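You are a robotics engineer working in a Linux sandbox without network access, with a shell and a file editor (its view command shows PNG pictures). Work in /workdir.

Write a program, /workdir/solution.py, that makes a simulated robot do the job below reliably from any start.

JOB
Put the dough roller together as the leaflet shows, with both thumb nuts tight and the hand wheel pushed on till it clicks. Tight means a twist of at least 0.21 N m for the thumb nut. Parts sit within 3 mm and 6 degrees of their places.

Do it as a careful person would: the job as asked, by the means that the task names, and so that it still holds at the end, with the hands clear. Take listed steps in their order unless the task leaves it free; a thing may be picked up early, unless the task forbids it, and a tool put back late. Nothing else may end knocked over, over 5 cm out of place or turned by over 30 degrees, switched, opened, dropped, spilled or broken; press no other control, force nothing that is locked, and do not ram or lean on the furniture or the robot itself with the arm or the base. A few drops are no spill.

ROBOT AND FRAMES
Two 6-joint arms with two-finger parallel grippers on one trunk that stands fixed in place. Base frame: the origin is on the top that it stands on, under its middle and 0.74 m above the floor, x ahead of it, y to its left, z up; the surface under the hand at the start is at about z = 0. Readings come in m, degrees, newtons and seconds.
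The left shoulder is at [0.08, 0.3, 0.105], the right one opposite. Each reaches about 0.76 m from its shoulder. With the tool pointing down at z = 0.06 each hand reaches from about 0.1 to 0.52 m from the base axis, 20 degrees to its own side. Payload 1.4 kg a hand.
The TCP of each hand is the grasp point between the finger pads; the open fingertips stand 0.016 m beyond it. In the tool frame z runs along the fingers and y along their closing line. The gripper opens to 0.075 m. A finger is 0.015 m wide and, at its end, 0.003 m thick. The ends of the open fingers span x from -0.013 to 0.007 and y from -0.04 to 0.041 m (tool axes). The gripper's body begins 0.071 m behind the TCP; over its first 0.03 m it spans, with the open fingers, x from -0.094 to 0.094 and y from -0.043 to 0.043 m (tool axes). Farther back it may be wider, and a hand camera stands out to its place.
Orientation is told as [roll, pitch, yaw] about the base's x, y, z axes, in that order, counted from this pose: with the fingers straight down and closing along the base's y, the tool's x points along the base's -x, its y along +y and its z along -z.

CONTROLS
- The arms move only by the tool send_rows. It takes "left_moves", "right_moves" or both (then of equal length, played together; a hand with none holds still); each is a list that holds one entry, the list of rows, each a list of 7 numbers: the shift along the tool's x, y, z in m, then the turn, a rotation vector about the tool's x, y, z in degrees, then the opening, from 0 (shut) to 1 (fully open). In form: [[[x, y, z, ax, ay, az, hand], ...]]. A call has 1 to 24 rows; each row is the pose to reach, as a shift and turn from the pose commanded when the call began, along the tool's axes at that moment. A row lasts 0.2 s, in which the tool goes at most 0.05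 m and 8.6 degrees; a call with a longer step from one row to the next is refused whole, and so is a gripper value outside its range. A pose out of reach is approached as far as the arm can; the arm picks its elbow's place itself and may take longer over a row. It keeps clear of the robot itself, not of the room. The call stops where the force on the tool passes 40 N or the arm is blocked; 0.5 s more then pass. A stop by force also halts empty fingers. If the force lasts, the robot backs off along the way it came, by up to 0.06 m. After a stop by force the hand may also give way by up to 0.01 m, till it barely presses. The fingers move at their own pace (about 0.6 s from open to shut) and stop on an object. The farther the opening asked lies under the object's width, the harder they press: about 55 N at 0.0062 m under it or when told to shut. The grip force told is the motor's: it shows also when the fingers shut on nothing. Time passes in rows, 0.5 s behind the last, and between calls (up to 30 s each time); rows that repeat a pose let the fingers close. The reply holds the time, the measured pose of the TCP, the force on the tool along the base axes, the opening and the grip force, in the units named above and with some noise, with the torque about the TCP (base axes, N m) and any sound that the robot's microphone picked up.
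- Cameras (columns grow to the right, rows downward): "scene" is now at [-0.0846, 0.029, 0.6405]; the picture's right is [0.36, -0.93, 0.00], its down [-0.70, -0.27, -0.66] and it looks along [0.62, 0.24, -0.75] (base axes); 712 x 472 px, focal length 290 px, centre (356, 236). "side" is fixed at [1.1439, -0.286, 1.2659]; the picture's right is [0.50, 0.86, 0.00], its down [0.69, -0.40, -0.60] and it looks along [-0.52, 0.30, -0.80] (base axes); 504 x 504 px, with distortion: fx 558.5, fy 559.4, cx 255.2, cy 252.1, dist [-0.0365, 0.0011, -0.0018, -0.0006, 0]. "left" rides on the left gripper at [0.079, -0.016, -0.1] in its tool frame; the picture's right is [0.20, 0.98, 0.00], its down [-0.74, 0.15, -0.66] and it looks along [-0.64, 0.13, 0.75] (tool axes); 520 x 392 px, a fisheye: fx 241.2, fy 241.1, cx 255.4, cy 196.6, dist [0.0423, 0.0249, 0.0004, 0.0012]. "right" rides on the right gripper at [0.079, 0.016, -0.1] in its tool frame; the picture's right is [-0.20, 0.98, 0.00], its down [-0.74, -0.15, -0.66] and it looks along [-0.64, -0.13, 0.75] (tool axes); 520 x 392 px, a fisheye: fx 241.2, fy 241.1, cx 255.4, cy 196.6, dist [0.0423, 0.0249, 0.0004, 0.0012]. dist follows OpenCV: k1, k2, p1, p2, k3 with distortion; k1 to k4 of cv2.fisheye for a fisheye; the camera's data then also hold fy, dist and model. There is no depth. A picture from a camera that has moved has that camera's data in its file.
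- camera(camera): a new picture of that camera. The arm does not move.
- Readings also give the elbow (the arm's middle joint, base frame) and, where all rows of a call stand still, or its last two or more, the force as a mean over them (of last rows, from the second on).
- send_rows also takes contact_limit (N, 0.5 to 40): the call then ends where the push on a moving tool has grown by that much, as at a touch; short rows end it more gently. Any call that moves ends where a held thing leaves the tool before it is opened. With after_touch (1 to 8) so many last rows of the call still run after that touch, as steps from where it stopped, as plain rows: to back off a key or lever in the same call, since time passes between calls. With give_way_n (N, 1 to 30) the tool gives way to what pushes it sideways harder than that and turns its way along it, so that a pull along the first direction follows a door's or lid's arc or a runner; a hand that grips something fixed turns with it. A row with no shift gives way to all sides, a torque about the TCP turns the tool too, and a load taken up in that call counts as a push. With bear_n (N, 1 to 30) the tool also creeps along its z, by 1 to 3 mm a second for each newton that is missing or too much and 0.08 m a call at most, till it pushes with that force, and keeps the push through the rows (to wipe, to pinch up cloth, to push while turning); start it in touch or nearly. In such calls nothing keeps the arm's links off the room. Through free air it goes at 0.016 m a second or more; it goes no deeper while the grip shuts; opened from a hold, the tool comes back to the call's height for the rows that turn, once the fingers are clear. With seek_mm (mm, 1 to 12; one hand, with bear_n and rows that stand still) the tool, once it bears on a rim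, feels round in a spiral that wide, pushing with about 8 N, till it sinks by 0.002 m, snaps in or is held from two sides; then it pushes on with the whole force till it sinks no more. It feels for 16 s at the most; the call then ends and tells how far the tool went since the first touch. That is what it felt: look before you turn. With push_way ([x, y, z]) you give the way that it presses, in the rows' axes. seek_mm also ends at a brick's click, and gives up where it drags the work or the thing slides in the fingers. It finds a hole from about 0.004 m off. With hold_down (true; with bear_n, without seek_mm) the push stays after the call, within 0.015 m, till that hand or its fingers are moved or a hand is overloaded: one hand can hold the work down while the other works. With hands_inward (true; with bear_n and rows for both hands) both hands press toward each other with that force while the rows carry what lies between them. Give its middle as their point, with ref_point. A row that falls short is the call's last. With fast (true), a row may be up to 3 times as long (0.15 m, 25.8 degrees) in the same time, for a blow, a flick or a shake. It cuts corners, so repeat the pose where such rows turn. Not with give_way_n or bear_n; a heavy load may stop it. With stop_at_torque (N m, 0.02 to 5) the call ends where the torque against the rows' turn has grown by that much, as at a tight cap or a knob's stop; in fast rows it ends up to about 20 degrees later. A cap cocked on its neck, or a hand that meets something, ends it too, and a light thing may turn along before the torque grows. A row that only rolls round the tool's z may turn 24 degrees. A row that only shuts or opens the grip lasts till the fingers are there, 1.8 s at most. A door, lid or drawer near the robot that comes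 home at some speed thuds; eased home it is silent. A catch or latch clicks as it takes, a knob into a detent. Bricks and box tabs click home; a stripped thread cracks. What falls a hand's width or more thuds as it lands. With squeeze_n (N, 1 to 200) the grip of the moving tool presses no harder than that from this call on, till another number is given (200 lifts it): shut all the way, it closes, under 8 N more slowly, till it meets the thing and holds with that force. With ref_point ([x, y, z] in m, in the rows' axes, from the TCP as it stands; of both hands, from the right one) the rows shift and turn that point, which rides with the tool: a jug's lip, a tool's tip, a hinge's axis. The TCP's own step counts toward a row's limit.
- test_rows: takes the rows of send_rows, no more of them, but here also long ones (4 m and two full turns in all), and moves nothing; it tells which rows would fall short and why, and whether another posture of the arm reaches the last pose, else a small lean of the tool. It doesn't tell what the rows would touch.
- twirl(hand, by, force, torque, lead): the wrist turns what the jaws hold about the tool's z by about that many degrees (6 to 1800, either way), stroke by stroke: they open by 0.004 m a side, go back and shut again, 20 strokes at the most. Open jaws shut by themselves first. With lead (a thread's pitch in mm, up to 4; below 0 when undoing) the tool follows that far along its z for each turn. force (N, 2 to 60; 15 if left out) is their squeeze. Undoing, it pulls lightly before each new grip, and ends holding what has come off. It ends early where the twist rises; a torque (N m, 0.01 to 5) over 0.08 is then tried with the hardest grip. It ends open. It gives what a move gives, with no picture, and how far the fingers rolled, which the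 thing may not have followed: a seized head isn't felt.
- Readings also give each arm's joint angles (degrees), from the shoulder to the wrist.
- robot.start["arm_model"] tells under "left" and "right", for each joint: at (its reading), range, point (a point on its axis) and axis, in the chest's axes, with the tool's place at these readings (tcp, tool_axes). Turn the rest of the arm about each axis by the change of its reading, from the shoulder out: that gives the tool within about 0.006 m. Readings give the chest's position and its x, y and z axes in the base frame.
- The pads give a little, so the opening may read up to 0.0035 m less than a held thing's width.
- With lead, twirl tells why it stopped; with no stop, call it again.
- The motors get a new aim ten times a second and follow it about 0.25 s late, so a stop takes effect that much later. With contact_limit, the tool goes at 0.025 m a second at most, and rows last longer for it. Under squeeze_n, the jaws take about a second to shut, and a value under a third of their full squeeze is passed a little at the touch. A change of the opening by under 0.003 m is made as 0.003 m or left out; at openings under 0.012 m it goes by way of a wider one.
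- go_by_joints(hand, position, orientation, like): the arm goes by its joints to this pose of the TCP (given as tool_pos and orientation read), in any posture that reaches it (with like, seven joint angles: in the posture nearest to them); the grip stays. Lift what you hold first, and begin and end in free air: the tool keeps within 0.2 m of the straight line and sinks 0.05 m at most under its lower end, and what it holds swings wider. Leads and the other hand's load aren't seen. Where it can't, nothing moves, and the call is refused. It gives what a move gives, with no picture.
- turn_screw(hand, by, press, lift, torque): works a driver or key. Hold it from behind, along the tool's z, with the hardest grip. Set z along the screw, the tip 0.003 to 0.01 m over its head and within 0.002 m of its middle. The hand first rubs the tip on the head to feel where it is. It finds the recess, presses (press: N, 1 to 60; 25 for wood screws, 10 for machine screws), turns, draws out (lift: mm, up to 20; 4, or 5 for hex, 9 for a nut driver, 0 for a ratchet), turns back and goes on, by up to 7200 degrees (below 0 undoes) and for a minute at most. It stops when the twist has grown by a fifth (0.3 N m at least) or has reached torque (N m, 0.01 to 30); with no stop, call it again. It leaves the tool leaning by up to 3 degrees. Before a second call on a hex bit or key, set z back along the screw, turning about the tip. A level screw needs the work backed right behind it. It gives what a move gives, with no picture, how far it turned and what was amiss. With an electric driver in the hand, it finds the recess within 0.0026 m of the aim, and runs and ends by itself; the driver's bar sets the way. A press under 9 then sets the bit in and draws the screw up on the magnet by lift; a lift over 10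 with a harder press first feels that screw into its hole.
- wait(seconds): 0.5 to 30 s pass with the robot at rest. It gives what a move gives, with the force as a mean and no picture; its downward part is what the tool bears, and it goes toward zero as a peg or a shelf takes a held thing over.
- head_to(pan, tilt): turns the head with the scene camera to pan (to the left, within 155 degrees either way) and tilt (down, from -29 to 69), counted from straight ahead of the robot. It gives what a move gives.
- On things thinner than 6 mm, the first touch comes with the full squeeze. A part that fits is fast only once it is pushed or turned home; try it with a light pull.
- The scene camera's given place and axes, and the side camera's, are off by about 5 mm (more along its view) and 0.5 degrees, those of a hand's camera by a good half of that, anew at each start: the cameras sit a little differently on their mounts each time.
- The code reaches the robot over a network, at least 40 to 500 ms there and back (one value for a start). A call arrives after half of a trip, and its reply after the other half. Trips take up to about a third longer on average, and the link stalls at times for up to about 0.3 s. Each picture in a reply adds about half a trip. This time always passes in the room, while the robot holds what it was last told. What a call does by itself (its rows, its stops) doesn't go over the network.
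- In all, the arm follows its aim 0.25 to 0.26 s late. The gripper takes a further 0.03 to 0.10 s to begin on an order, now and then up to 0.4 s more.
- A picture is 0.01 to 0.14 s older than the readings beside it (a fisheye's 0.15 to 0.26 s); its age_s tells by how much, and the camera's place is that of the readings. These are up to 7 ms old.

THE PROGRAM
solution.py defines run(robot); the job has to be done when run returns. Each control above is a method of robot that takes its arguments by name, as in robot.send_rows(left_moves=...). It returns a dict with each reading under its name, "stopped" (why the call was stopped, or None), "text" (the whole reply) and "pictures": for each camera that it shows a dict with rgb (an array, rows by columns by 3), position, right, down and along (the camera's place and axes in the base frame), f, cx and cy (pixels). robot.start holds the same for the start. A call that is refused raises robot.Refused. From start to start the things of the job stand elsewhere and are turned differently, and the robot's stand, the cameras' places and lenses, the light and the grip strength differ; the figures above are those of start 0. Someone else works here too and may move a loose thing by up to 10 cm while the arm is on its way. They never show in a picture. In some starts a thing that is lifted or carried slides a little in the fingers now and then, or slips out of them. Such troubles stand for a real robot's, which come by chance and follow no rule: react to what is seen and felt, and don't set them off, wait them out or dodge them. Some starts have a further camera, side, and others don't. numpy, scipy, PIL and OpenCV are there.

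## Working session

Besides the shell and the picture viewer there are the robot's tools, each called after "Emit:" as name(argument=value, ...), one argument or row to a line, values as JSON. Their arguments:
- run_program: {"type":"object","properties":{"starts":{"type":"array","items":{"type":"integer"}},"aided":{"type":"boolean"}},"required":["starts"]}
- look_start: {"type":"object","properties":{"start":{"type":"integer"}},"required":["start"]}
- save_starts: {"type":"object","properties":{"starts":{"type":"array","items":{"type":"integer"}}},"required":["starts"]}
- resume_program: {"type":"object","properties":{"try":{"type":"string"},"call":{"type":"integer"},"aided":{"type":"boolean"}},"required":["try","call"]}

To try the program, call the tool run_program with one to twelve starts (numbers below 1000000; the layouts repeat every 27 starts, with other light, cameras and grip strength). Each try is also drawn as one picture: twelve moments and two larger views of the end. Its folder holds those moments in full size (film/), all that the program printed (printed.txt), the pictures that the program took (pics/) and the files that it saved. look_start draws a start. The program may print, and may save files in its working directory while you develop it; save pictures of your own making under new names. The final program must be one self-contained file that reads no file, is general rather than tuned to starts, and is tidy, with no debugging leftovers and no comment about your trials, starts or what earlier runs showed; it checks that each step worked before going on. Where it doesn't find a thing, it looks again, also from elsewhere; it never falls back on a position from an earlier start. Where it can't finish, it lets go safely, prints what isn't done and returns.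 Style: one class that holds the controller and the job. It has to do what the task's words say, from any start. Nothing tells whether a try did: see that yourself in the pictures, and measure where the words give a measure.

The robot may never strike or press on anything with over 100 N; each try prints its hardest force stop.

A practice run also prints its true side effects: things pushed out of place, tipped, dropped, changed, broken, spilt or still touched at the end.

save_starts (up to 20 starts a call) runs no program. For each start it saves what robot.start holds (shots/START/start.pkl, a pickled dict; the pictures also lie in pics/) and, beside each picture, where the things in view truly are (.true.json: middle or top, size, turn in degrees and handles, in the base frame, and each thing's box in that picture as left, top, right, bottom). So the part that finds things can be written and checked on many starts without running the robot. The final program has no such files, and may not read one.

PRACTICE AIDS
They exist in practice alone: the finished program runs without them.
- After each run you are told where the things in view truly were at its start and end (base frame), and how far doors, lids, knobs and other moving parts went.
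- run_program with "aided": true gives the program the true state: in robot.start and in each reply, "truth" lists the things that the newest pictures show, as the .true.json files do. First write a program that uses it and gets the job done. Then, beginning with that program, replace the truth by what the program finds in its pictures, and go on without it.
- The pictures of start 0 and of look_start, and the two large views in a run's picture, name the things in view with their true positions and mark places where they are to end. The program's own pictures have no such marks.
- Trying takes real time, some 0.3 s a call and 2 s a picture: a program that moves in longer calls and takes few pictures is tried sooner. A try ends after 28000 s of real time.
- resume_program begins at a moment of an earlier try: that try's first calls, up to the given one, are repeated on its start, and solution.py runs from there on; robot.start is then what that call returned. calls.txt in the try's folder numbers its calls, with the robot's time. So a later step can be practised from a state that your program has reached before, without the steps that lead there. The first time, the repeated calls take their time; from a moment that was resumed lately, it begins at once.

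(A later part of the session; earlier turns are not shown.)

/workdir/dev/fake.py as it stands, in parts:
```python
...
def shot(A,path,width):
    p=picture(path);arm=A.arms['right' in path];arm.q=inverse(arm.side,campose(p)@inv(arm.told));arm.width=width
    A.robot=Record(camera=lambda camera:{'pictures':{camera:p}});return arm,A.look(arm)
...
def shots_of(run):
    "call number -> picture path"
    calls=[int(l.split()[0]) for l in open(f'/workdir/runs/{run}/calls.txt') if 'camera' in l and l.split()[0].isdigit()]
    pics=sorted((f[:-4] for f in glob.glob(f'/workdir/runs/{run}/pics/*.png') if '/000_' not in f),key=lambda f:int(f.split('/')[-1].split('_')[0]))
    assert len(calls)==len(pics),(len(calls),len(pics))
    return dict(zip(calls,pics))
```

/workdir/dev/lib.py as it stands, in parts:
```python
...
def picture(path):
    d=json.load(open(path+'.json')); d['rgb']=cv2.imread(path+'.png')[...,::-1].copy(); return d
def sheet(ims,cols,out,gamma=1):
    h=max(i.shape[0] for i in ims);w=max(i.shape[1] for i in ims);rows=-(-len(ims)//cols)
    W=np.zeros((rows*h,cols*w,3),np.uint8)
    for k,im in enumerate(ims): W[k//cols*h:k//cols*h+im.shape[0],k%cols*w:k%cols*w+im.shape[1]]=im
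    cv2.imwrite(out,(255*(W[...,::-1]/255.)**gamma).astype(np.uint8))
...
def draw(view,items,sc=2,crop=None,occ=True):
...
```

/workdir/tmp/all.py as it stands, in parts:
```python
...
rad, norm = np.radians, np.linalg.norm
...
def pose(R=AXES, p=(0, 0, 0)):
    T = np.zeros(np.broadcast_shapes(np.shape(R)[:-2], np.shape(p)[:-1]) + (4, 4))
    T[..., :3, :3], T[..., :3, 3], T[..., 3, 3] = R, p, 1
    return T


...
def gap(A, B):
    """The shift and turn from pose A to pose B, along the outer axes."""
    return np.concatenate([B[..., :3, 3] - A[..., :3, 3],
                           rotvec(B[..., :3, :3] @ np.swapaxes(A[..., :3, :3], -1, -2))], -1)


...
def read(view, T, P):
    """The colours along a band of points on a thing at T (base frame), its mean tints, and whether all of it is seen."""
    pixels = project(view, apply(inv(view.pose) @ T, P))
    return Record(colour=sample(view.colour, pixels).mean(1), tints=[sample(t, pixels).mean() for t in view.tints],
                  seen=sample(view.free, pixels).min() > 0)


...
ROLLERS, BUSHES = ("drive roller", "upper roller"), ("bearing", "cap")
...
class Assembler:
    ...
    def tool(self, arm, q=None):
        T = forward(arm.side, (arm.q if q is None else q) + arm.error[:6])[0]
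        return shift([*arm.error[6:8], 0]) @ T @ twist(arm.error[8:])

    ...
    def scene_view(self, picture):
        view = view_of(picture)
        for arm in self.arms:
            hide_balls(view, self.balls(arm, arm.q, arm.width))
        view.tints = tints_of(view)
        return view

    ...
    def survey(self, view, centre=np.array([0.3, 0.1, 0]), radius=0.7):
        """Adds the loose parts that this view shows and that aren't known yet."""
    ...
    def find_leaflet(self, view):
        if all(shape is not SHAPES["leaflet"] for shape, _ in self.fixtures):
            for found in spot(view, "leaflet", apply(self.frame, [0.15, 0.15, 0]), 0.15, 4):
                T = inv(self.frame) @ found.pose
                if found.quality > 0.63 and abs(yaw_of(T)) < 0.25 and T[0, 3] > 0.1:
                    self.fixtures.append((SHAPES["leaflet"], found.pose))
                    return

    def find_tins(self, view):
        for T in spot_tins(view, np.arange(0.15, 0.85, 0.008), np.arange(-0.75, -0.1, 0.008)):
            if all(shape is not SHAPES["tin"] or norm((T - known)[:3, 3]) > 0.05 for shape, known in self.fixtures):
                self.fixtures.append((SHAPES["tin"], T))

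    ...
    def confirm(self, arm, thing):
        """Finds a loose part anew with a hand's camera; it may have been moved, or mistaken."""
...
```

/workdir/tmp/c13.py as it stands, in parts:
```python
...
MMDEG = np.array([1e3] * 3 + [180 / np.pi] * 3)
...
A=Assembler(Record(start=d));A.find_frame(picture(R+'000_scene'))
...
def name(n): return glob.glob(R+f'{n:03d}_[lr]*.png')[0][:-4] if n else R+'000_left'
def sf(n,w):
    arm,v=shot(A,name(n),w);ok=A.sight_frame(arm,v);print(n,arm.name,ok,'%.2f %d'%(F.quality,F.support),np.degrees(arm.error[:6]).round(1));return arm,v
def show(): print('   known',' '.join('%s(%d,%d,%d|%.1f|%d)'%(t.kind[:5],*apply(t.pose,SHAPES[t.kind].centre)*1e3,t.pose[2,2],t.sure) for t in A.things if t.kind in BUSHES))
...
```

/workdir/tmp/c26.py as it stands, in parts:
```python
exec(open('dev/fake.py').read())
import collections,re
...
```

Emit:
run_program(
  starts=[169,171,173,174,175,176,177,178,179,180,181,182],
)

```text
start 169: the program ran to its end; ended at 2002 s after 862 calls; force stops 0; side effects: none; picture: runs/054_start169/film.png
truly, at the start (base frame, m): 
truly, at the end (base frame, m): bronze bush middle [0.452, 0.212, 0.06], turned 83.0 degrees; bronze bush middle [0.424, -0.017, 0.127], turned -96.0 degrees; gap block middle [0.452, 0.212, 0.094], turned 83.0 degrees; bronze bush middle [0.424, -0.017, 0.06], turned 83.0 degrees; bronze bush middle [0.452, 0.212, 0.127], turned 83.0 degrees; gap block middle [0.424, -0.017, 0.094], turned -97.0 degrees; long roller middle [0.438, 0.093, 0.069], turned -7.0 degrees; short roller middle [0.439, 0.103, 0.116], turned -7.0 degrees; top bridge middle [0.438, 0.097, 0.149], turned -97.0 degrees; feed board middle [0.506, 0.088, 0.084], turned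 -97.0 degrees; feed board middle [0.37, 0.105, 0.084], turned 83.0 degrees; thumb nut middle [0.48, 0.208, 0.155], turned -156.0 degrees; thumb nut middle [0.453, -0.021, 0.155], turned -22.0 degrees; hand wheel middle [0.419, -0.059, 0.069], turned -7.0 degrees; roller rest middle [0.385, 0.367, 0.011], turned -83.0 degrees
Done: all parts are seated, the nuts took 0.52 and 0.49 N m, and the wheel clicked.

start 171: the program ran to its end; ended at 633 s after 296 calls; force stops 0; side effects: none; picture: runs/054_start171/film.png
truly, at the start (base frame, m): 
truly, at the end (base frame, m): 
Stopped: the bearing couldn't be put in. Not done: bearing, drive roller, block, block, upper roller, cap, cap, bridge, nut, nut, plate, plate, wheel.

start 173: the program ran to its end; ended at 1579 s after 759 calls; force stops 0; side effects: none; picture: runs/054_start173/film.png
truly, at the start (base frame, m): 
truly, at the end (base frame, m): bronze bush middle [0.339, 0.366, 0.06], turned 101.0 degrees; bronze bush middle [0.34, 0.366, 0.127], turned 101.0 degrees; gap block middle [0.384, 0.14, 0.094], turned -79.0 degrees; bronze bush middle [0.384, 0.14, 0.06], turned 101.0 degrees; bronze bush middle [0.384, 0.14, 0.127], turned -79.0 degrees; gap block middle [0.34, 0.367, 0.094], turned 101.0 degrees; long roller middle [0.362, 0.249, 0.069], turned 11.0 degrees; short roller middle [0.361, 0.26, 0.116], turned 11.0 degrees; top bridge middle [0.362, 0.253, 0.149], turned 101.0 degrees; feed board middle [0.428, 0.266, 0.084], turned -79.0 degrees; feed board middle [0.294, 0.24, 0.084], turned 101.0 degrees; thumb nut middle [0.367, 0.371, 0.155], turned -108.0 degrees; thumb nut middle [0.412, 0.146, 0.155], turned 36.0 degrees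; hand wheel middle [0.391, 0.098, 0.069], turned 11.0 degrees; roller rest middle [0.244, 0.486, 0.011], turned -76.0 degrees; dough roller leaflet middle [0.538, 0.502, 0.133], turned -74.0 degrees
Done: all parts are seated, the nuts took 0.53 and 0.47 N m, and the wheel clicked.

start 174: the program ran to its end; ended at 1612 s after 764 calls; force stops 0; side effects: none; picture: runs/054_start174/film.png
truly, at the start (base frame, m): 
truly, at the end (base frame, m): bronze bush middle [0.372, 0.345, 0.06], turned -81.0 degrees; bronze bush middle [0.372, 0.345, 0.127], turned -81.0 degrees; gap block middle [0.372, 0.345, 0.094], turned -81.0 degrees; bronze bush middle [0.409, 0.116, 0.06], turned 99.0 degrees; bronze bush middle [0.409, 0.116, 0.127], turned 99.0 degrees; gap block middle [0.409, 0.117, 0.094], turned 99.0 degrees; long roller middle [0.391, 0.227, 0.069], turned 9.0 degrees; short roller middle [0.39, 0.237, 0.116], turned 9.0 degrees; top bridge middle [0.391, 0.231, 0.149], turned 99.0 degrees; feed board middle [0.459, 0.242, 0.084], turned -81.0 degrees; feed board middle [0.323, 0.22, 0.084], turned 99.0 degrees; thumb nut middle [0.4, 0.349, 0.155], turned -98.0 degrees; thumb nut middle [0.437, 0.122, 0.155], turned -12.0 degrees; hand wheel middle [0.416, 0.075, 0.069], turned 9.0 degrees; roller rest middle [0.26, 0.505, 0.011], turned -73.0 degrees
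Done: all parts are seated, the nuts took 0.50 and 0.51 N m, and the wheel clicked.

start 175: the program ran to its end; ended at 2211 s after 847 calls; force stops 0; side effects: none; picture: runs/054_start175/film.png
truly, at the start (base frame, m): 
truly, at the end (base frame, m): bronze bush middle [0.453, 0.189, 0.06], turned 78.0 degrees; bronze bush middle [0.453, 0.189, 0.127], turned -102.0 degrees; gap block middle [0.453, 0.189, 0.094], turned 78.0 degrees; bronze bush middle [0.404, -0.036, 0.06], turned -102.0 degrees; bronze bush middle [0.404, -0.036, 0.127], turned 78.0 degrees; gap block middle [0.404, -0.036, 0.094], turned 78.0 degrees; long roller middle [0.428, 0.072, 0.069], turned -12.0 degrees; short roller middle [0.429, 0.083, 0.116], turned -12.0 degrees; top bridge middle [0.429, 0.076, 0.149], turned -103.0 degrees; feed board middle [0.495, 0.062, 0.084], turned 78.0 degrees; feed board middle [0.362, 0.091, 0.084], turned 78.0 degrees; thumb nut middle [0.432, -0.042, 0.155], turned 128.0 degrees; thumb nut middle [0.481, 0.182, 0.155], turned 70.0 degrees; hand wheel middle [0.395, -0.078, 0.069], turned -12.0 degrees; roller rest middle [0.433, 0.369, 0.011], turned -95.0 degrees
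Done: all parts are seated, the nuts took 0.59 and 0.61 N m, and the wheel clicked.

start 176: the program ran to its end; ended at 1726 s after 735 calls; force stops 0; side effects: none; picture: runs/054_start176/film.png
truly, at the start (base frame, m): 
truly, at the end (base frame, m): bronze bush middle [0.363, 0.143, 0.06], turned 97.0 degrees; bronze bush middle [0.363, 0.142, 0.127], turned -83.0 degrees; gap block middle [0.363, 0.142, 0.094], turned -83.0 degrees; bronze bush middle [0.334, 0.372, 0.06], turned -83.0 degrees; bronze bush middle [0.334, 0.372, 0.127], turned -83.0 degrees; gap block middle [0.334, 0.372, 0.094], turned 97.0 degrees; long roller middle [0.349, 0.253, 0.069], turned 7.0 degrees; short roller middle [0.348, 0.263, 0.116], turned 7.0 degrees; top bridge middle [0.348, 0.257, 0.149], turned -83.0 degrees; feed board middle [0.416, 0.265, 0.084], turned -82.0 degrees; feed board middle [0.28, 0.248, 0.084], turned 97.0 degrees; thumb nut middle [0.391, 0.146, 0.155], turned -26.0 degrees; thumb nut middle [0.362, 0.374, 0.155], turned 172.0 degrees; hand wheel middle [0.367, 0.1, 0.069], turned 7.0 degrees; roller rest middle [0.168, 0.492, 0.011], turned -77.0 degrees
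Done: all parts are seated, the nuts took 0.50 and 0.50 N m, and the wheel clicked.

start 177: the program ran to its end; ended at 1707 s after 807 calls; force stops 1, the hardest at 58 N; side effects: none; picture: runs/054_start177/film.png
truly, at the start (base frame, m): 
truly, at the end (base frame, m): bronze bush middle [0.452, 0.319, 0.06], turned 86.0 degrees; bronze bush middle [0.452, 0.319, 0.127], turned -94.0 degrees; gap block middle [0.452, 0.319, 0.094], turned -94.0 degrees; bronze bush middle [0.436, 0.089, 0.06], turned -94.0 degrees; bronze bush middle [0.436, 0.088, 0.127], turned -94.0 degrees; gap block middle [0.436, 0.089, 0.094], turned 86.0 degrees; long roller middle [0.444, 0.2, 0.069], turned -4.0 degrees; short roller middle [0.444, 0.21, 0.116], turned -4.0 degrees; top bridge middle [0.444, 0.204, 0.149], turned -94.0 degrees; feed board middle [0.512, 0.199, 0.084], turned -94.0 degrees; feed board middle [0.377, 0.208, 0.084], turned -94.0 degrees; thumb nut middle [0.48, 0.316, 0.155], turned -170.0 degrees; thumb nut middle [0.464, 0.087, 0.155], turned 74.0 degrees; hand wheel middle [0.434, 0.046, 0.069], turned -4.0 degrees; roller rest middle [0.399, 0.478, 0.011], turned -91.0 degrees
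Done: all parts are seated, the nuts took 0.55 and 0.55 N m, and the wheel clicked.

start 178: the program ran to its end; ended at 2078 s after 1018 calls; force stops 0; side effects: none; picture: runs/054_start178/film.png
truly, at the start (base frame, m): 
truly, at the end (base frame, m): bronze bush middle [0.441, 0.225, 0.06], turned 84.0 degrees; bronze bush middle [0.441, 0.225, 0.127], turned -96.0 degrees; gap block middle [0.442, 0.225, 0.094], turned -96.0 degrees; bronze bush middle [0.415, -0.004, 0.06], turned -96.0 degrees; bronze bush middle [0.415, -0.004, 0.127], turned -96.0 degrees; gap block middle [0.415, -0.004, 0.094], turned 84.0 degrees; long roller middle [0.428, 0.107, 0.069], turned -6.0 degrees; short roller middle [0.429, 0.117, 0.116], turned -7.0 degrees; top bridge middle [0.429, 0.111, 0.149], turned 84.0 degrees; feed board middle [0.497, 0.103, 0.084], turned -96.0 degrees; feed board middle [0.361, 0.118, 0.084], turned -97.0 degrees; thumb nut middle [0.443, -0.007, 0.155], turned 97.0 degrees; thumb nut middle [0.469, 0.221, 0.155], turned 15.0 degrees; hand wheel middle [0.411, -0.046, 0.069], turned -6.0 degrees; roller rest middle [0.362, 0.403, 0.011], turned -99.0 degrees
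Done: all parts are seated, the nuts took 0.55 and 0.53 N m, and the wheel clicked.

start 179: the program ran to its end; ended at 1903 s after 808 calls; force stops 0; side effects: none; picture: runs/054_start179/film.png
truly, at the start (base frame, m): 
truly, at the end (base frame, m): bronze bush middle [0.436, 0.182, 0.06], turned 81.0 degrees; bronze bush middle [0.435, 0.182, 0.127], turned -99.0 degrees; gap block middle [0.436, 0.182, 0.094], turned -99.0 degrees; gap block middle [0.401, -0.046, 0.094], turned -98.0 degrees; long roller middle [0.418, 0.064, 0.069], turned -8.0 degrees; short roller middle [0.419, 0.074, 0.116], turned -9.0 degrees; top bridge middle [0.418, 0.068, 0.149], turned 81.0 degrees; feed board middle [0.35, 0.078, 0.084], turned -99.0 degrees; feed board middle [0.486, 0.058, 0.084], turned 82.0 degrees; thumb nut middle [0.463, 0.178, 0.155], turned 5.0 degrees; thumb nut middle [0.428, -0.05, 0.155], turned -176.0 degrees; hand wheel middle [0.395, -0.088, 0.069], turned -8.0 degrees; roller rest middle [0.363, 0.327, 0.011], turned -94.0 degrees
Done: all parts are seated, the nuts took 0.58 and 0.51 N m, and the wheel clicked.

start 180: the program ran to its end; ended at 1704 s after 787 calls; force stops 0; side effects: none; picture: runs/054_start180/film.png
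truly, at the start (base frame, m): 
truly, at the end (base frame, m): bronze bush middle [0.432, 0.257, 0.127], turned -91.0 degrees; gap block middle [0.426, 0.027, 0.094], turned 89.0 degrees; bronze bush middle [0.426, 0.027, 0.127], turned -92.0 degrees; gap block middle [0.431, 0.257, 0.094], turned 89.0 degrees; long roller middle [0.429, 0.138, 0.069], turned -2.0 degrees; short roller middle [0.429, 0.148, 0.116], turned -1.0 degrees; top bridge middle [0.43, 0.141, 0.149], turned 89.0 degrees; feed board middle [0.498, 0.14, 0.084], turned -91.0 degrees; feed board middle [0.36, 0.143, 0.084], turned 89.0 degrees; thumb nut middle [0.455, 0.026, 0.155], turned 52.0 degrees; thumb nut middle [0.46, 0.256, 0.155], turned -90.0 degrees; hand wheel middle [0.424, -0.016, 0.069], turned 178.0 degrees; roller rest middle [0.371, 0.433, 0.011], turned -78.0 degrees
Done: all parts are seated, the nuts took 0.66 and 0.47 N m, and the wheel clicked.

start 181: the program ran to its end; ended at 1831 s after 872 calls; force stops 0; side effects: none; picture: runs/054_start181/film.png
truly, at the start (base frame, m): 
truly, at the end (base frame, m): bronze bush middle [0.487, 0.186, 0.06], turned 46.0 degrees; bronze bush middle [0.487, 0.186, 0.127], turned -134.0 degrees; gap block middle [0.486, 0.186, 0.094], turned 46.0 degrees; bronze bush middle [0.326, 0.02, 0.06], turned 46.0 degrees; bronze bush middle [0.327, 0.021, 0.127], turned -134.0 degrees; gap block middle [0.326, 0.02, 0.094], turned -134.0 degrees; long roller middle [0.403, 0.1, 0.069], turned -44.0 degrees; short roller middle [0.411, 0.107, 0.116], turned -44.0 degrees; top bridge middle [0.406, 0.103, 0.149], turned 46.0 degrees; feed board middle [0.357, 0.15, 0.084], turned 46.0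 degrees; feed board middle [0.455, 0.056, 0.084], turned 46.0 degrees; thumb nut middle [0.347, 0.001, 0.155], turned 48.0 degrees; thumb nut middle [0.506, 0.166, 0.155], turned -137.0 degrees; hand wheel middle [0.293, -0.014, 0.068], turned -39.0 degrees; flour tin middle [0.23, -0.435, 0.091], turned -134.0 degrees; semolina tin middle [0.412, -0.582, 0.091], turned 46.0 degrees
Stopped: the wheel didn't click. Not done: wheel.

start 182: the program ran to its end; ended at 1679 s after 788 calls; force stops 0; side effects: none; picture: runs/054_start182/film.png
truly, at the start (base frame, m): 
truly, at the end (base frame, m): bronze bush middle [0.451, 0.189, 0.06], turned 78.0 degrees; bronze bush middle [0.45, 0.189, 0.127], turned -102.0 degrees; gap block middle [0.402, -0.036, 0.094], turned -103.0 degrees; bronze bush middle [0.402, -0.036, 0.06], turned -102.0 degrees; bronze bush middle [0.401, -0.037, 0.127], turned -102.0 degrees; gap block middle [0.451, 0.189, 0.094], turned -102.0 degrees; long roller middle [0.425, 0.072, 0.069], turned -12.0 degrees; short roller middle [0.427, 0.082, 0.116], turned -12.0 degrees; top bridge middle [0.426, 0.076, 0.149], turned -102.0 degrees; feed board middle [0.36, 0.09, 0.084], turned -102.0 degrees; feed board middle [0.493, 0.061, 0.084], turned 78.0 degrees; thumb nut middle [0.478, 0.182, 0.155], turned -41.0 degrees; thumb nut middle [0.429, -0.042, 0.155], turned -109.0 degrees; hand wheel middle [0.392, -0.078, 0.069], turned -12.0 degrees; wheel rest middle [0.399, -0.263, 0.014], turned -124.0 degrees; roller rest middle [0.422, 0.36, 0.011], turned -96.0 degrees
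Done: all parts are seated, the nuts took 0.55 and 0.57 N m, and the wheel clicked.
```

```bash
cd /workdir; diff -q solution.py tmp/solution_054.py; ls runs/054_start171/pics | grep png | tr '\n' ' '; echo; ls runs/054_start171/film runs/054_start181/film; python3 -c "
import cv2
for s in (171,181): print(cv2.imread(f'runs/054_start{s}/film.png').shape)"
```

```text
000_left.png 000_right.png 000_scene.png 000_side.png 009_right.png 016_scene.png 018_scene.png 022_right.png 026_right.png 034_left.png 042_left.png 044_left.png 049_left.png 054_left.png 057_left.png 059_left.png 065_left.png 072_right.png 074_right.png 077_right.png 079_right.png 083_right.png 087_right.png 091_right.png 095_right.png 097_right.png 101_right.png 103_right.png 105_right.png 108_right.png 111_right.png 113_right.png 119_scene.png 123_right.png 125_right.png 133_right.png 141_right.png 148_right.png 155_right.png 161_right.png 168_right.png 174_right.png 181_right.png 188_right.png 195_right.png 202_right.png 209_right.png 216_right.png 222_right.png 229_right.png 235_right.png 241_right.png 248_right.png 253_right.png 260_right.png 266_right.png 272_right.png 279_right.png 285_right.png 290_right.png 298_right.png 304_right.png 311_right.png 317_right.png 323_right.png 330_right.png 
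runs/054_start171/film:
00_0s.png
01_29s.png
02_63s.png
03_89s.png
04_115s.png
05_158s.png
06_214s.png
07_260s.png
08_320s.png
09_396s.png
10_520s.png
11_633s.png

runs/054_start181/film:
00_0s.png
01_42s.png
02_100s.png
03_169s.png
04_266s.png
05_417s.png
06_645s.png
07_805s.png
08_1002s.png
09_1236s.png
10_1524s.png
11_1831s.png
(1000, 1280, 3)
(1000, 1280, 3)
```

View /workdir/runs/054_start171/film.png

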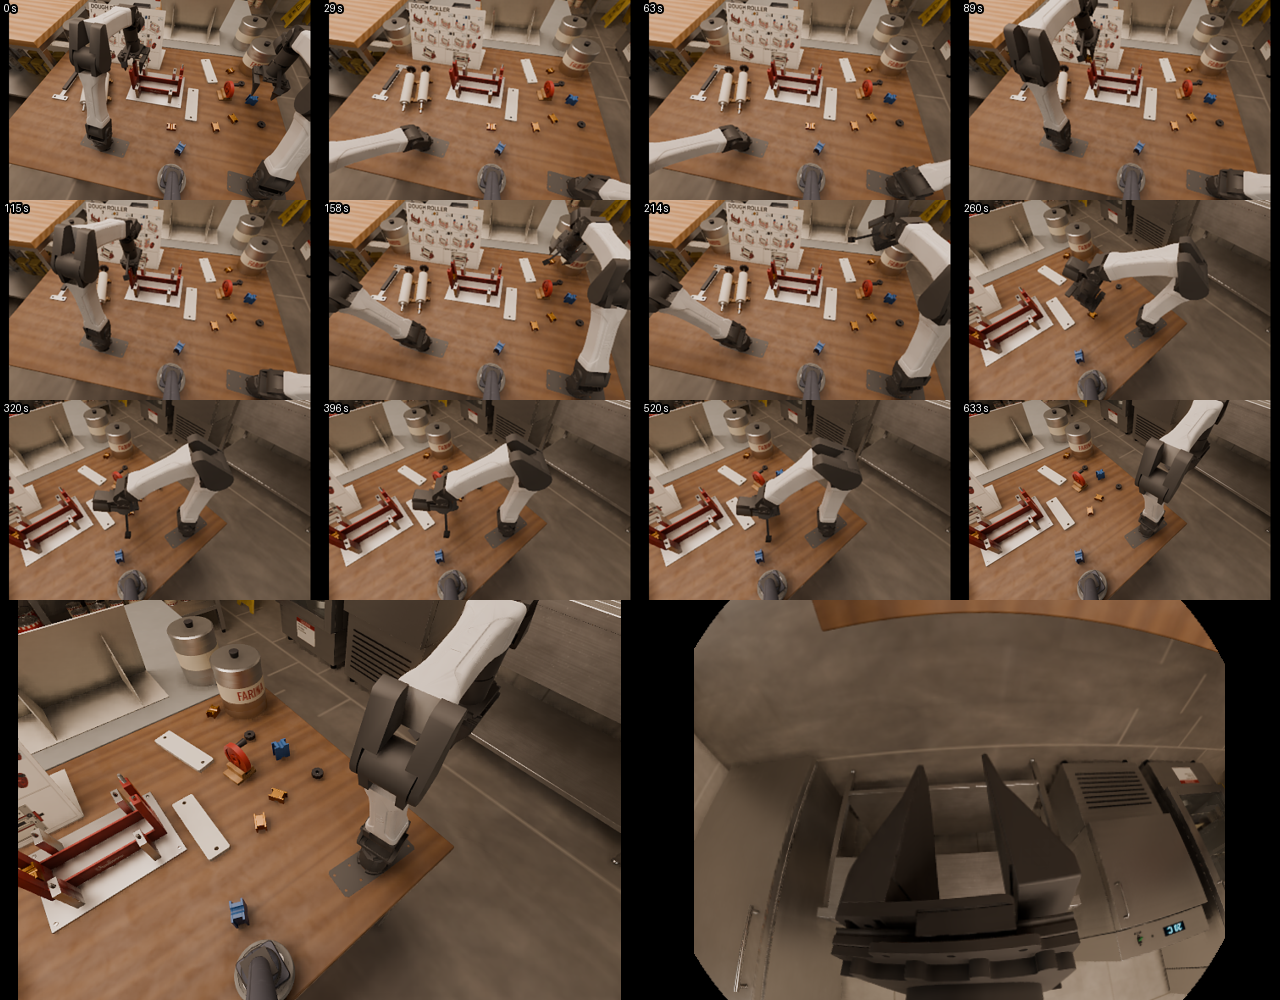

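View /workdir/runs/054_start181/film.png

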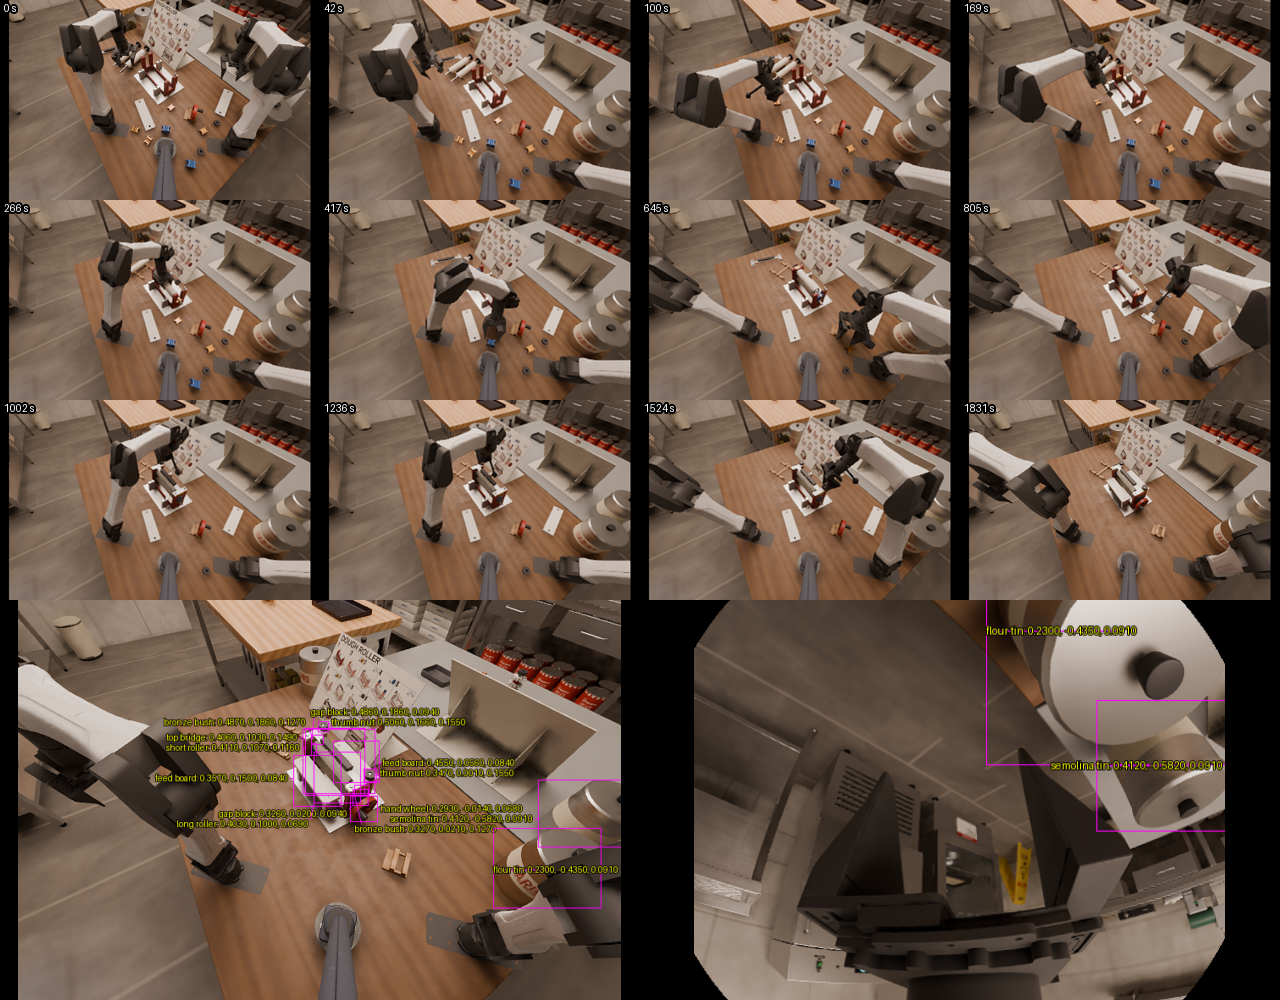

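Emit:
save_starts(
  starts=[171,181],
)

```text
shots/171: start.pkl, 
shots/181: start.pkl, 
```

```bash
cd /workdir; sed -e 's/162/171/g' -e '/^sf(0,.075)/,$d' tmp/c13.py > tmp/c27.py; cat >> tmp/c27.py <<'EOF'
for arm in A.arms: print(gap(arm.told,arm.mount)*MMDEG)
ims=[]
sf(0,.075);arm,v=sf(9,.075);print(arm.error[6:8]*1e3,arm.error[8:]*MMDEG);ims.append(draw(v,[(F.shape,F.pose)],1))
A.arms[0].q=rad([145,45,25,80,0,0]);A.arms[1].q=rad([-130,20,62,80,0,0])
for p in ('016_scene','018_scene'):
    v=A.scene_view(picture(R+p));A.find_leaflet(v);A.find_tins(v);A.survey(v)
show()
def near(x,y): return min((t for t in A.things if t.kind in BUSHES),key=lambda t:norm(t.pose[:2,3]-[x,y]))
import copy
keep=copy.deepcopy(A.things)
for n,w in ((22,.075),(26,.075),(72,.041),(74,.075),(91,.075),(123,.075),(125,.041),(133,.041),(141,.041),(148,.041),(216,.041)):
    arm,v=shot(A,name(n),w);A.things=copy.deepcopy(keep);t=near(*A.tool(arm)[:2,3]);ok=A.confirm(arm,t)
    print(n,arm.name,'tool',(A.tool(arm)[:3,3]*1e3).round(),'confirm',ok,'%.2f %d'%(F.quality,F.support),(t.pose[:3,3]*1e3).round(1),t.pose[2,:3].round(2),np.degrees(arm.error[:6]).round(1),np.degrees(arm.q).round())
    ims.append(draw(v,[(F.shape,F.pose)],1))
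sheet(ims,4,'tmp/m.jpg')
EOF
python3 tmp/c27.py; sed -n 105,135p runs/054_start171/calls.txt | tr '\n' ';'
```

```text
105 282.3 s camera;106 284.6 s send_rows;107 287.4 s send_rows;108 288.2 s send_rows;109 289.4 s send_rows;110 292.1 s send_rows;111 299.6 s send_rows;112 299.7 s camera;113 302.1 s send_rows;114 303.9 s send_rows;115 305.1 s send_rows;116 307.3 s send_rows;117 310.6 s send_rows;118 310.7 s camera;119 313.5 s send_rows;120 315.9 s send_rows;121 316.7 s send_rows;122 317.7 s send_rows;123 319.9 s send_rows;124 322.1 s camera;125 324.3 s send_rows;126 326.3 s send_rows;127 327.5 s send_rows;128 329.7 s send_rows;129 331.6 s send_rows;130 331.7 s camera;131 334.4 s send_rows;132 337.2 s send_rows;133 338.1 s send_rows;134 339.3 s send_rows;135 341.5 s send_rows;Traceback (most recent call last):
  File "/workdir/tmp/c27.py", line 8, in <module>
    A=Assembler(Record(start=d));A.find_frame(picture(R+'000_scene'))
                                              ~~~~~~~^^^^^^^^^^^^^^^
  File "<string>", line 6, in picture
FileNotFoundError: [Errno 2] No such file or directory: 'runs/049_start171/pics/000_scene.json'
```

View /workdir/tmp/m.jpg

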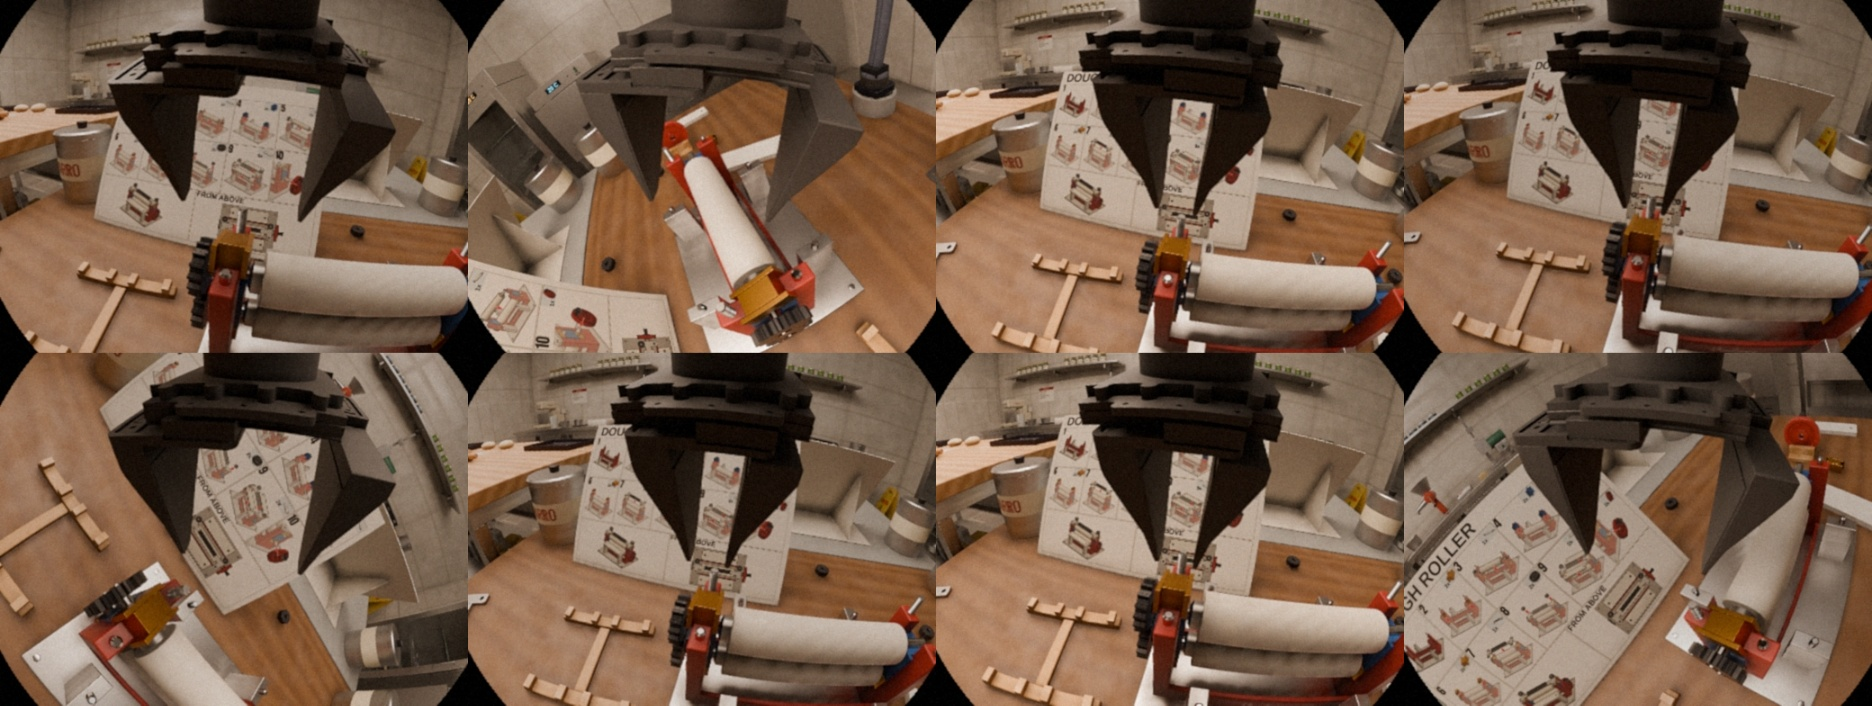

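```bash
cd /workdir; python3 - <<'EOF'
exec(open('dev/fake.py').read())
p=shots_of('054_start181');last={k:v for k,v in p.items() if k>690};print({k:v.split('/')[-1] for k,v in last.items()})
ims=[]
for k,v in list(last.items())[-24:]:
    im=picture(v)['rgb'][::-1,::-1][120:392,90:430].copy();cv2.putText(im,str(k),(5,20),0,.6,(0,255,0),2);ims.append(im)
sheet(ims,6,'tmp/m2.jpg',.8)
EOF
tail -182 runs/054_start181/calls.txt | awk '{printf "%s:%s:%s ", $1,$2,substr($4,1,1)}'
```

```text
{694: '754_right', 700: '761_right', 706: '767_right', 712: '773_right', 718: '779_right', 724: '785_right', 730: '792_right', 736: '798_right', 742: '804_right', 748: '810_right', 754: '816_right', 760: '822_right', 766: '829_right', 772: '835_right', 794: '857_right', 802: '865_right', 806: '869_right', 808: '871_right', 813: '877_right', 818: '882_left', 827: '891_left', 831: '895_left', 834: '898_left', 836: '900_left', 842: '906_left', 844: '908_left', 852: '917_left', 854: '919_left', 857: '922_left', 859: '924_left', 862: '927_left', 864: '929_left', 869: '934_left'}
691:1430.7:s 692:1432.0:s 693:1437.4:s 694:1437.5:c 695:1439.3:s 696:1444.6:s 697:1445.4:s 698:1446.6:s 699:1452.1:s 700:1452.2:c 701:1453.6:s 702:1458.8:s 703:1459.7:s 704:1460.9:s 705:1466.3:s 706:1466.4:c 707:1468.1:s 708:1473.3:s 709:1474.2:s 710:1475.4:s 711:1480.8:s 712:1480.9:c 713:1482.6:s 714:1487.8:s 715:1488.7:s 716:1489.9:s 717:1495.3:s 718:1495.4:c 719:1497.2:s 720:1502.5:s 721:1503.3:s 722:1504.5:s 723:1509.9:s 724:1510.0:c 725:1511.6:s 726:1516.9:s 727:1517.7:s 728:1518.9:s 729:1524.4:s 730:1524.5:c 731:1526.1:s 732:1531.3:s 733:1532.2:s 734:1533.4:s 735:1538.8:s 736:1538.9:c 737:1540.7:s 738:1545.9:s 739:1546.7:s 740:1548.0:s 741:1553.4:s 742:1553.5:c 743:1555.4:s 744:1560.7:s 745:1561.5:s 746:1562.7:s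 747:1568.1:s 748:1568.2:c 749:1569.9:s 750:1575.1:s 751:1576.0:s 752:1577.2:s 753:1582.6:s 754:1582.8:c 755:1584.6:s 756:1589.9:s 757:1590.7:s 758:1591.9:s 759:1597.3:s 760:1597.4:c 761:1599.4:s 762:1604.6:s 763:1605.5:s 764:1606.7:s 765:1612.2:s 766:1612.3:c 767:1614.1:s 768:1619.3:s 769:1620.2:s 770:1621.4:s 771:1626.8:s 772:1626.9:c 773:1629.2:s 774:1630.2:s 775:1631.2:s 776:1632.2:s 777:1633.3:s 778:1634.3:s 779:1635.3:s 780:1636.3:s 781:1637.3:s 782:1638.4:s 783:1639.4:s 784:1640.4:s 785:1641.5:s 786:1642.5:s 787:1643.5:s 788:1644.5:s 789:1645.5:s 790:1646.4:s 791:1647.6:s 792:1650.0:s 793:1655.4:s 794:1655.5:c 795:1657.8:s 796:1659.9:s 797:1662.3:s 798:1664.7:s 799:1666.4:s 800:1668.6:s 801:1674.3:s 802:1674.5:c 803:1677.3:s 804:1679.7:s 805:1682.1:s 806:1682.2:c 807:1685.4:s 808:1685.5:c 809:1687.3:s 810:1688.5:s 811:1691.5:s 812:1692.7:s 813:1692.8:c 814:1701.0:s 815:1704.0:s 816:1709.5:s 817:1710.5:s 818:1710.6:c 819:1712.8:s 820:1715.2:s 821:1717.6:s 822:1719.8:s 823:1721.5:s 824:1723.8:s 825:1730.1:s 826:1734.0:s 827:1734.0:c 828:1737.8:s 829:1740.3:s 830:1742.7:s 831:1742.8:c 832:1745.8:s 833:1748.2:s 834:1748.3:c 835:1752.0:s 836:1752.1:c 837:1753.5:s 838:1754.7:s 839:1756.7:s 840:1758.9:s 841:1760.1:s 842:1760.2:c 843:1766.2:s 844:1766.3:c 845:1769.2:s 846:1771.6:s 847:1773.6:s 848:1776.0:s 849:1777.2:s 850:1779.9:s 851:1783.9:s 852:1784.0:c 853:1786.9:s 854:1787.0:c 855:1789.9:s 856:1792.3:s 857:1792.4:c 858:1795.7:s 859:1795.8:c 860:1801.8:s 861:1806.8:s 862:1807.0:c 863:1811.5:s 864:1811.7:c 865:1813.5:s 866:1814.9:s 867:1817.1:s 868:1818.5:s 869:1818.6:c 870:1825.1:s 871:1828.1:s 872:1831.2:s 
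```

View /workdir/tmp/m2.jpg

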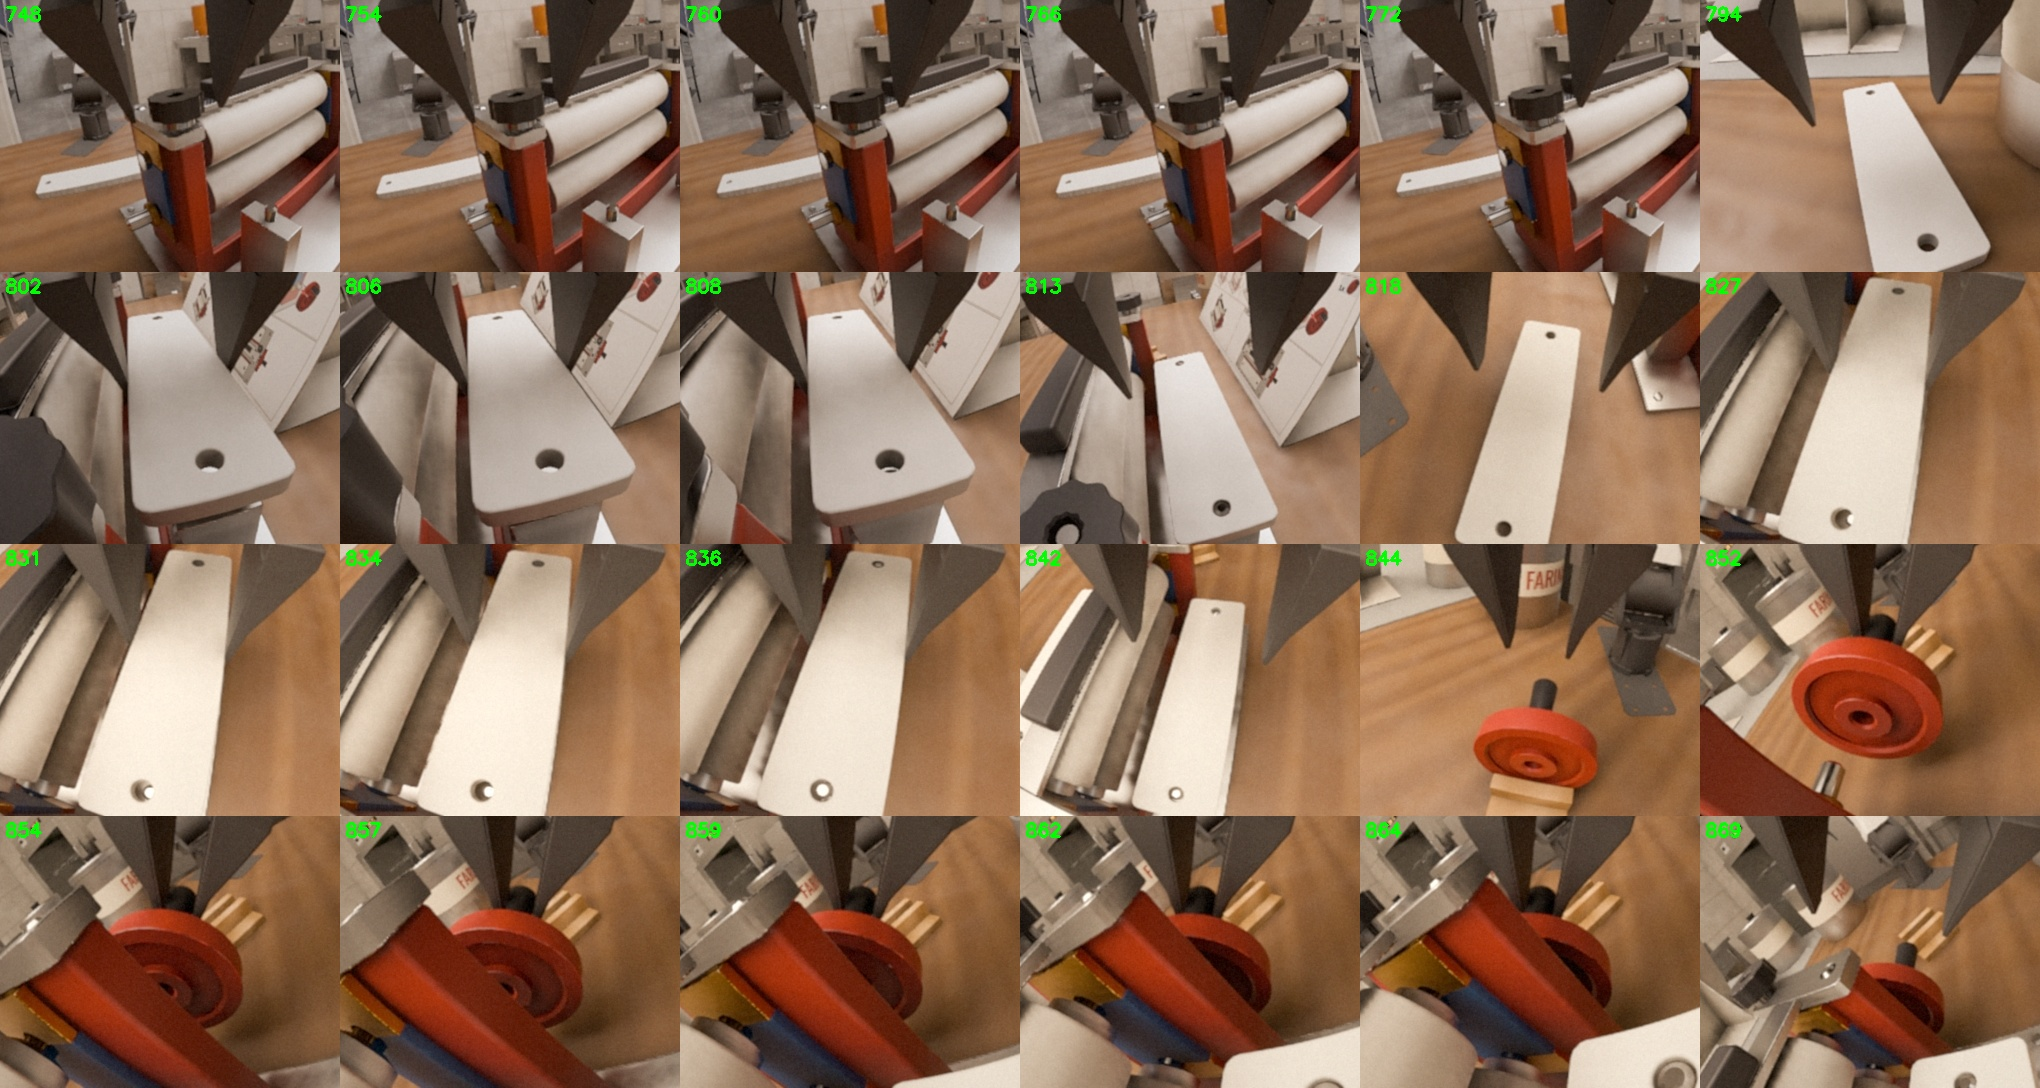

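```bash
cd /workdir; sed -i 's/049_start/054_start/' tmp/c27.py; python3 tmp/c27.py
```

```text
[ 1.6841  3.3063 -2.5151  0.073   0.0064 -0.0953]
[-5.0535 -1.267   1.4712  0.0417 -0.1532 -0.1435]
0 left True 0.88 1339 [ 0.2 -0.1 -0.1 -1.   0.3  0.7]
9 right True 0.66 579 [-0.5  0.4 -0.3  2.4 -1.5 -0.3]
[2.7985 1.3148] [-0.2621 -0.1155 -0.2556  0.0314  0.0754 -0.0043]
   known beari(207,47,9|1.0|0) cap(263,-140,9|1.0|0) beari(648,-198,9|1.0|0) cap(326,-213,9|1.0|0)
22 right tool [249.  35.  79.] confirm True 0.95 158 [207.3  48.    0.3] [-0.    0.01  1.  ] [-0.7  0.6 -0.1  2.1 -1.5 -0.5] [ 54.  -9. 144.  -5.   5. 106.]
26 right tool [ 643. -140.   87.] confirm True 0.76 130 [ 643.  -203.5   -0. ] [0.03 0.03 1.  ] [-0.2  0.5 -0.   2.2 -1.5 -0.1] [ 24.  55.  42.  53. -16. -95.]
72 right tool [ 629. -210.   70.] confirm False 0.08 19 [ 648.6 -198.7    0. ] [0. 0. 1.] [-0.2  0.5 -0.   2.2 -1.5 -0.1] [  7.  56.  36.  56.  15. -26.]
74 right tool [ 635. -206.  171.] confirm True 0.77 101 [ 704.8 -214.1   -0.6] [0.01 0.   1.  ] [ 0.5  0.6 -0.2  3.  -1.9  0.7] [ 16.  38.  57.  42.  -9. -82.]
91 right tool [ 603. -249.  143.] confirm False 0.59 89 [ 648.6 -198.7    0. ] [0. 0. 1.] [ 0.5  0.6 -0.2  3.  -1.9  0.7] [-2. 39. 55. 50. 13. 48.]
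123 right tool [ 306. -164.  108.] confirm True 0.90 71 [ 254.2 -139.7    0.1] [0.01 0.01 1.  ] [ 0.6  0.6 -0.2  2.9 -1.9  0.7] [ 41. -21. 130.  43.  -3. -81.]
125 right tool [ 258. -154.   62.] confirm True 0.86 168 [ 252.5 -139.1   -0.1] [-0.01  0.02  1.  ] [ 0.5  0.7 -0.3  2.9 -1.9  0.6] [ 16.  -5. 128.  58.  46. -95.]
133 right tool [ 262. -152.   49.] confirm False 0.04 16 [ 263.3 -140.5    0. ] [0. 0. 1.] [ 0.5  0.7 -0.3  2.9 -1.9  0.6] [ 32. -36. 155.  13.  11. -10.]
141 right tool [ 275. -127.   64.] confirm False 0.14 46 [ 263.3 -140.5    0. ] [0. 0. 1.] [ 0.5  0.7 -0.3  2.9 -1.9  0.6] [ 57.   7. 116.  67. -42. 105.]
148 right tool [ 266. -141.   48.] confirm False 0.07 25 [ 263.3 -140.5    0. ] [0. 0. 1.] [ 0.5  0.7 -0.3  2.9 -1.9  0.6] [ 58.  -8. 134.  42. -43.  76.]
216 right tool [ 267. -138.   50.] confirm False 0.09 27 [ 263.3 -140.5    0. ] [0. 0. 1.] [ 0.5  0.7 -0.3  2.9 -1.9  0.6] [ 57.  -8. 134.  43. -43.  76.]
```

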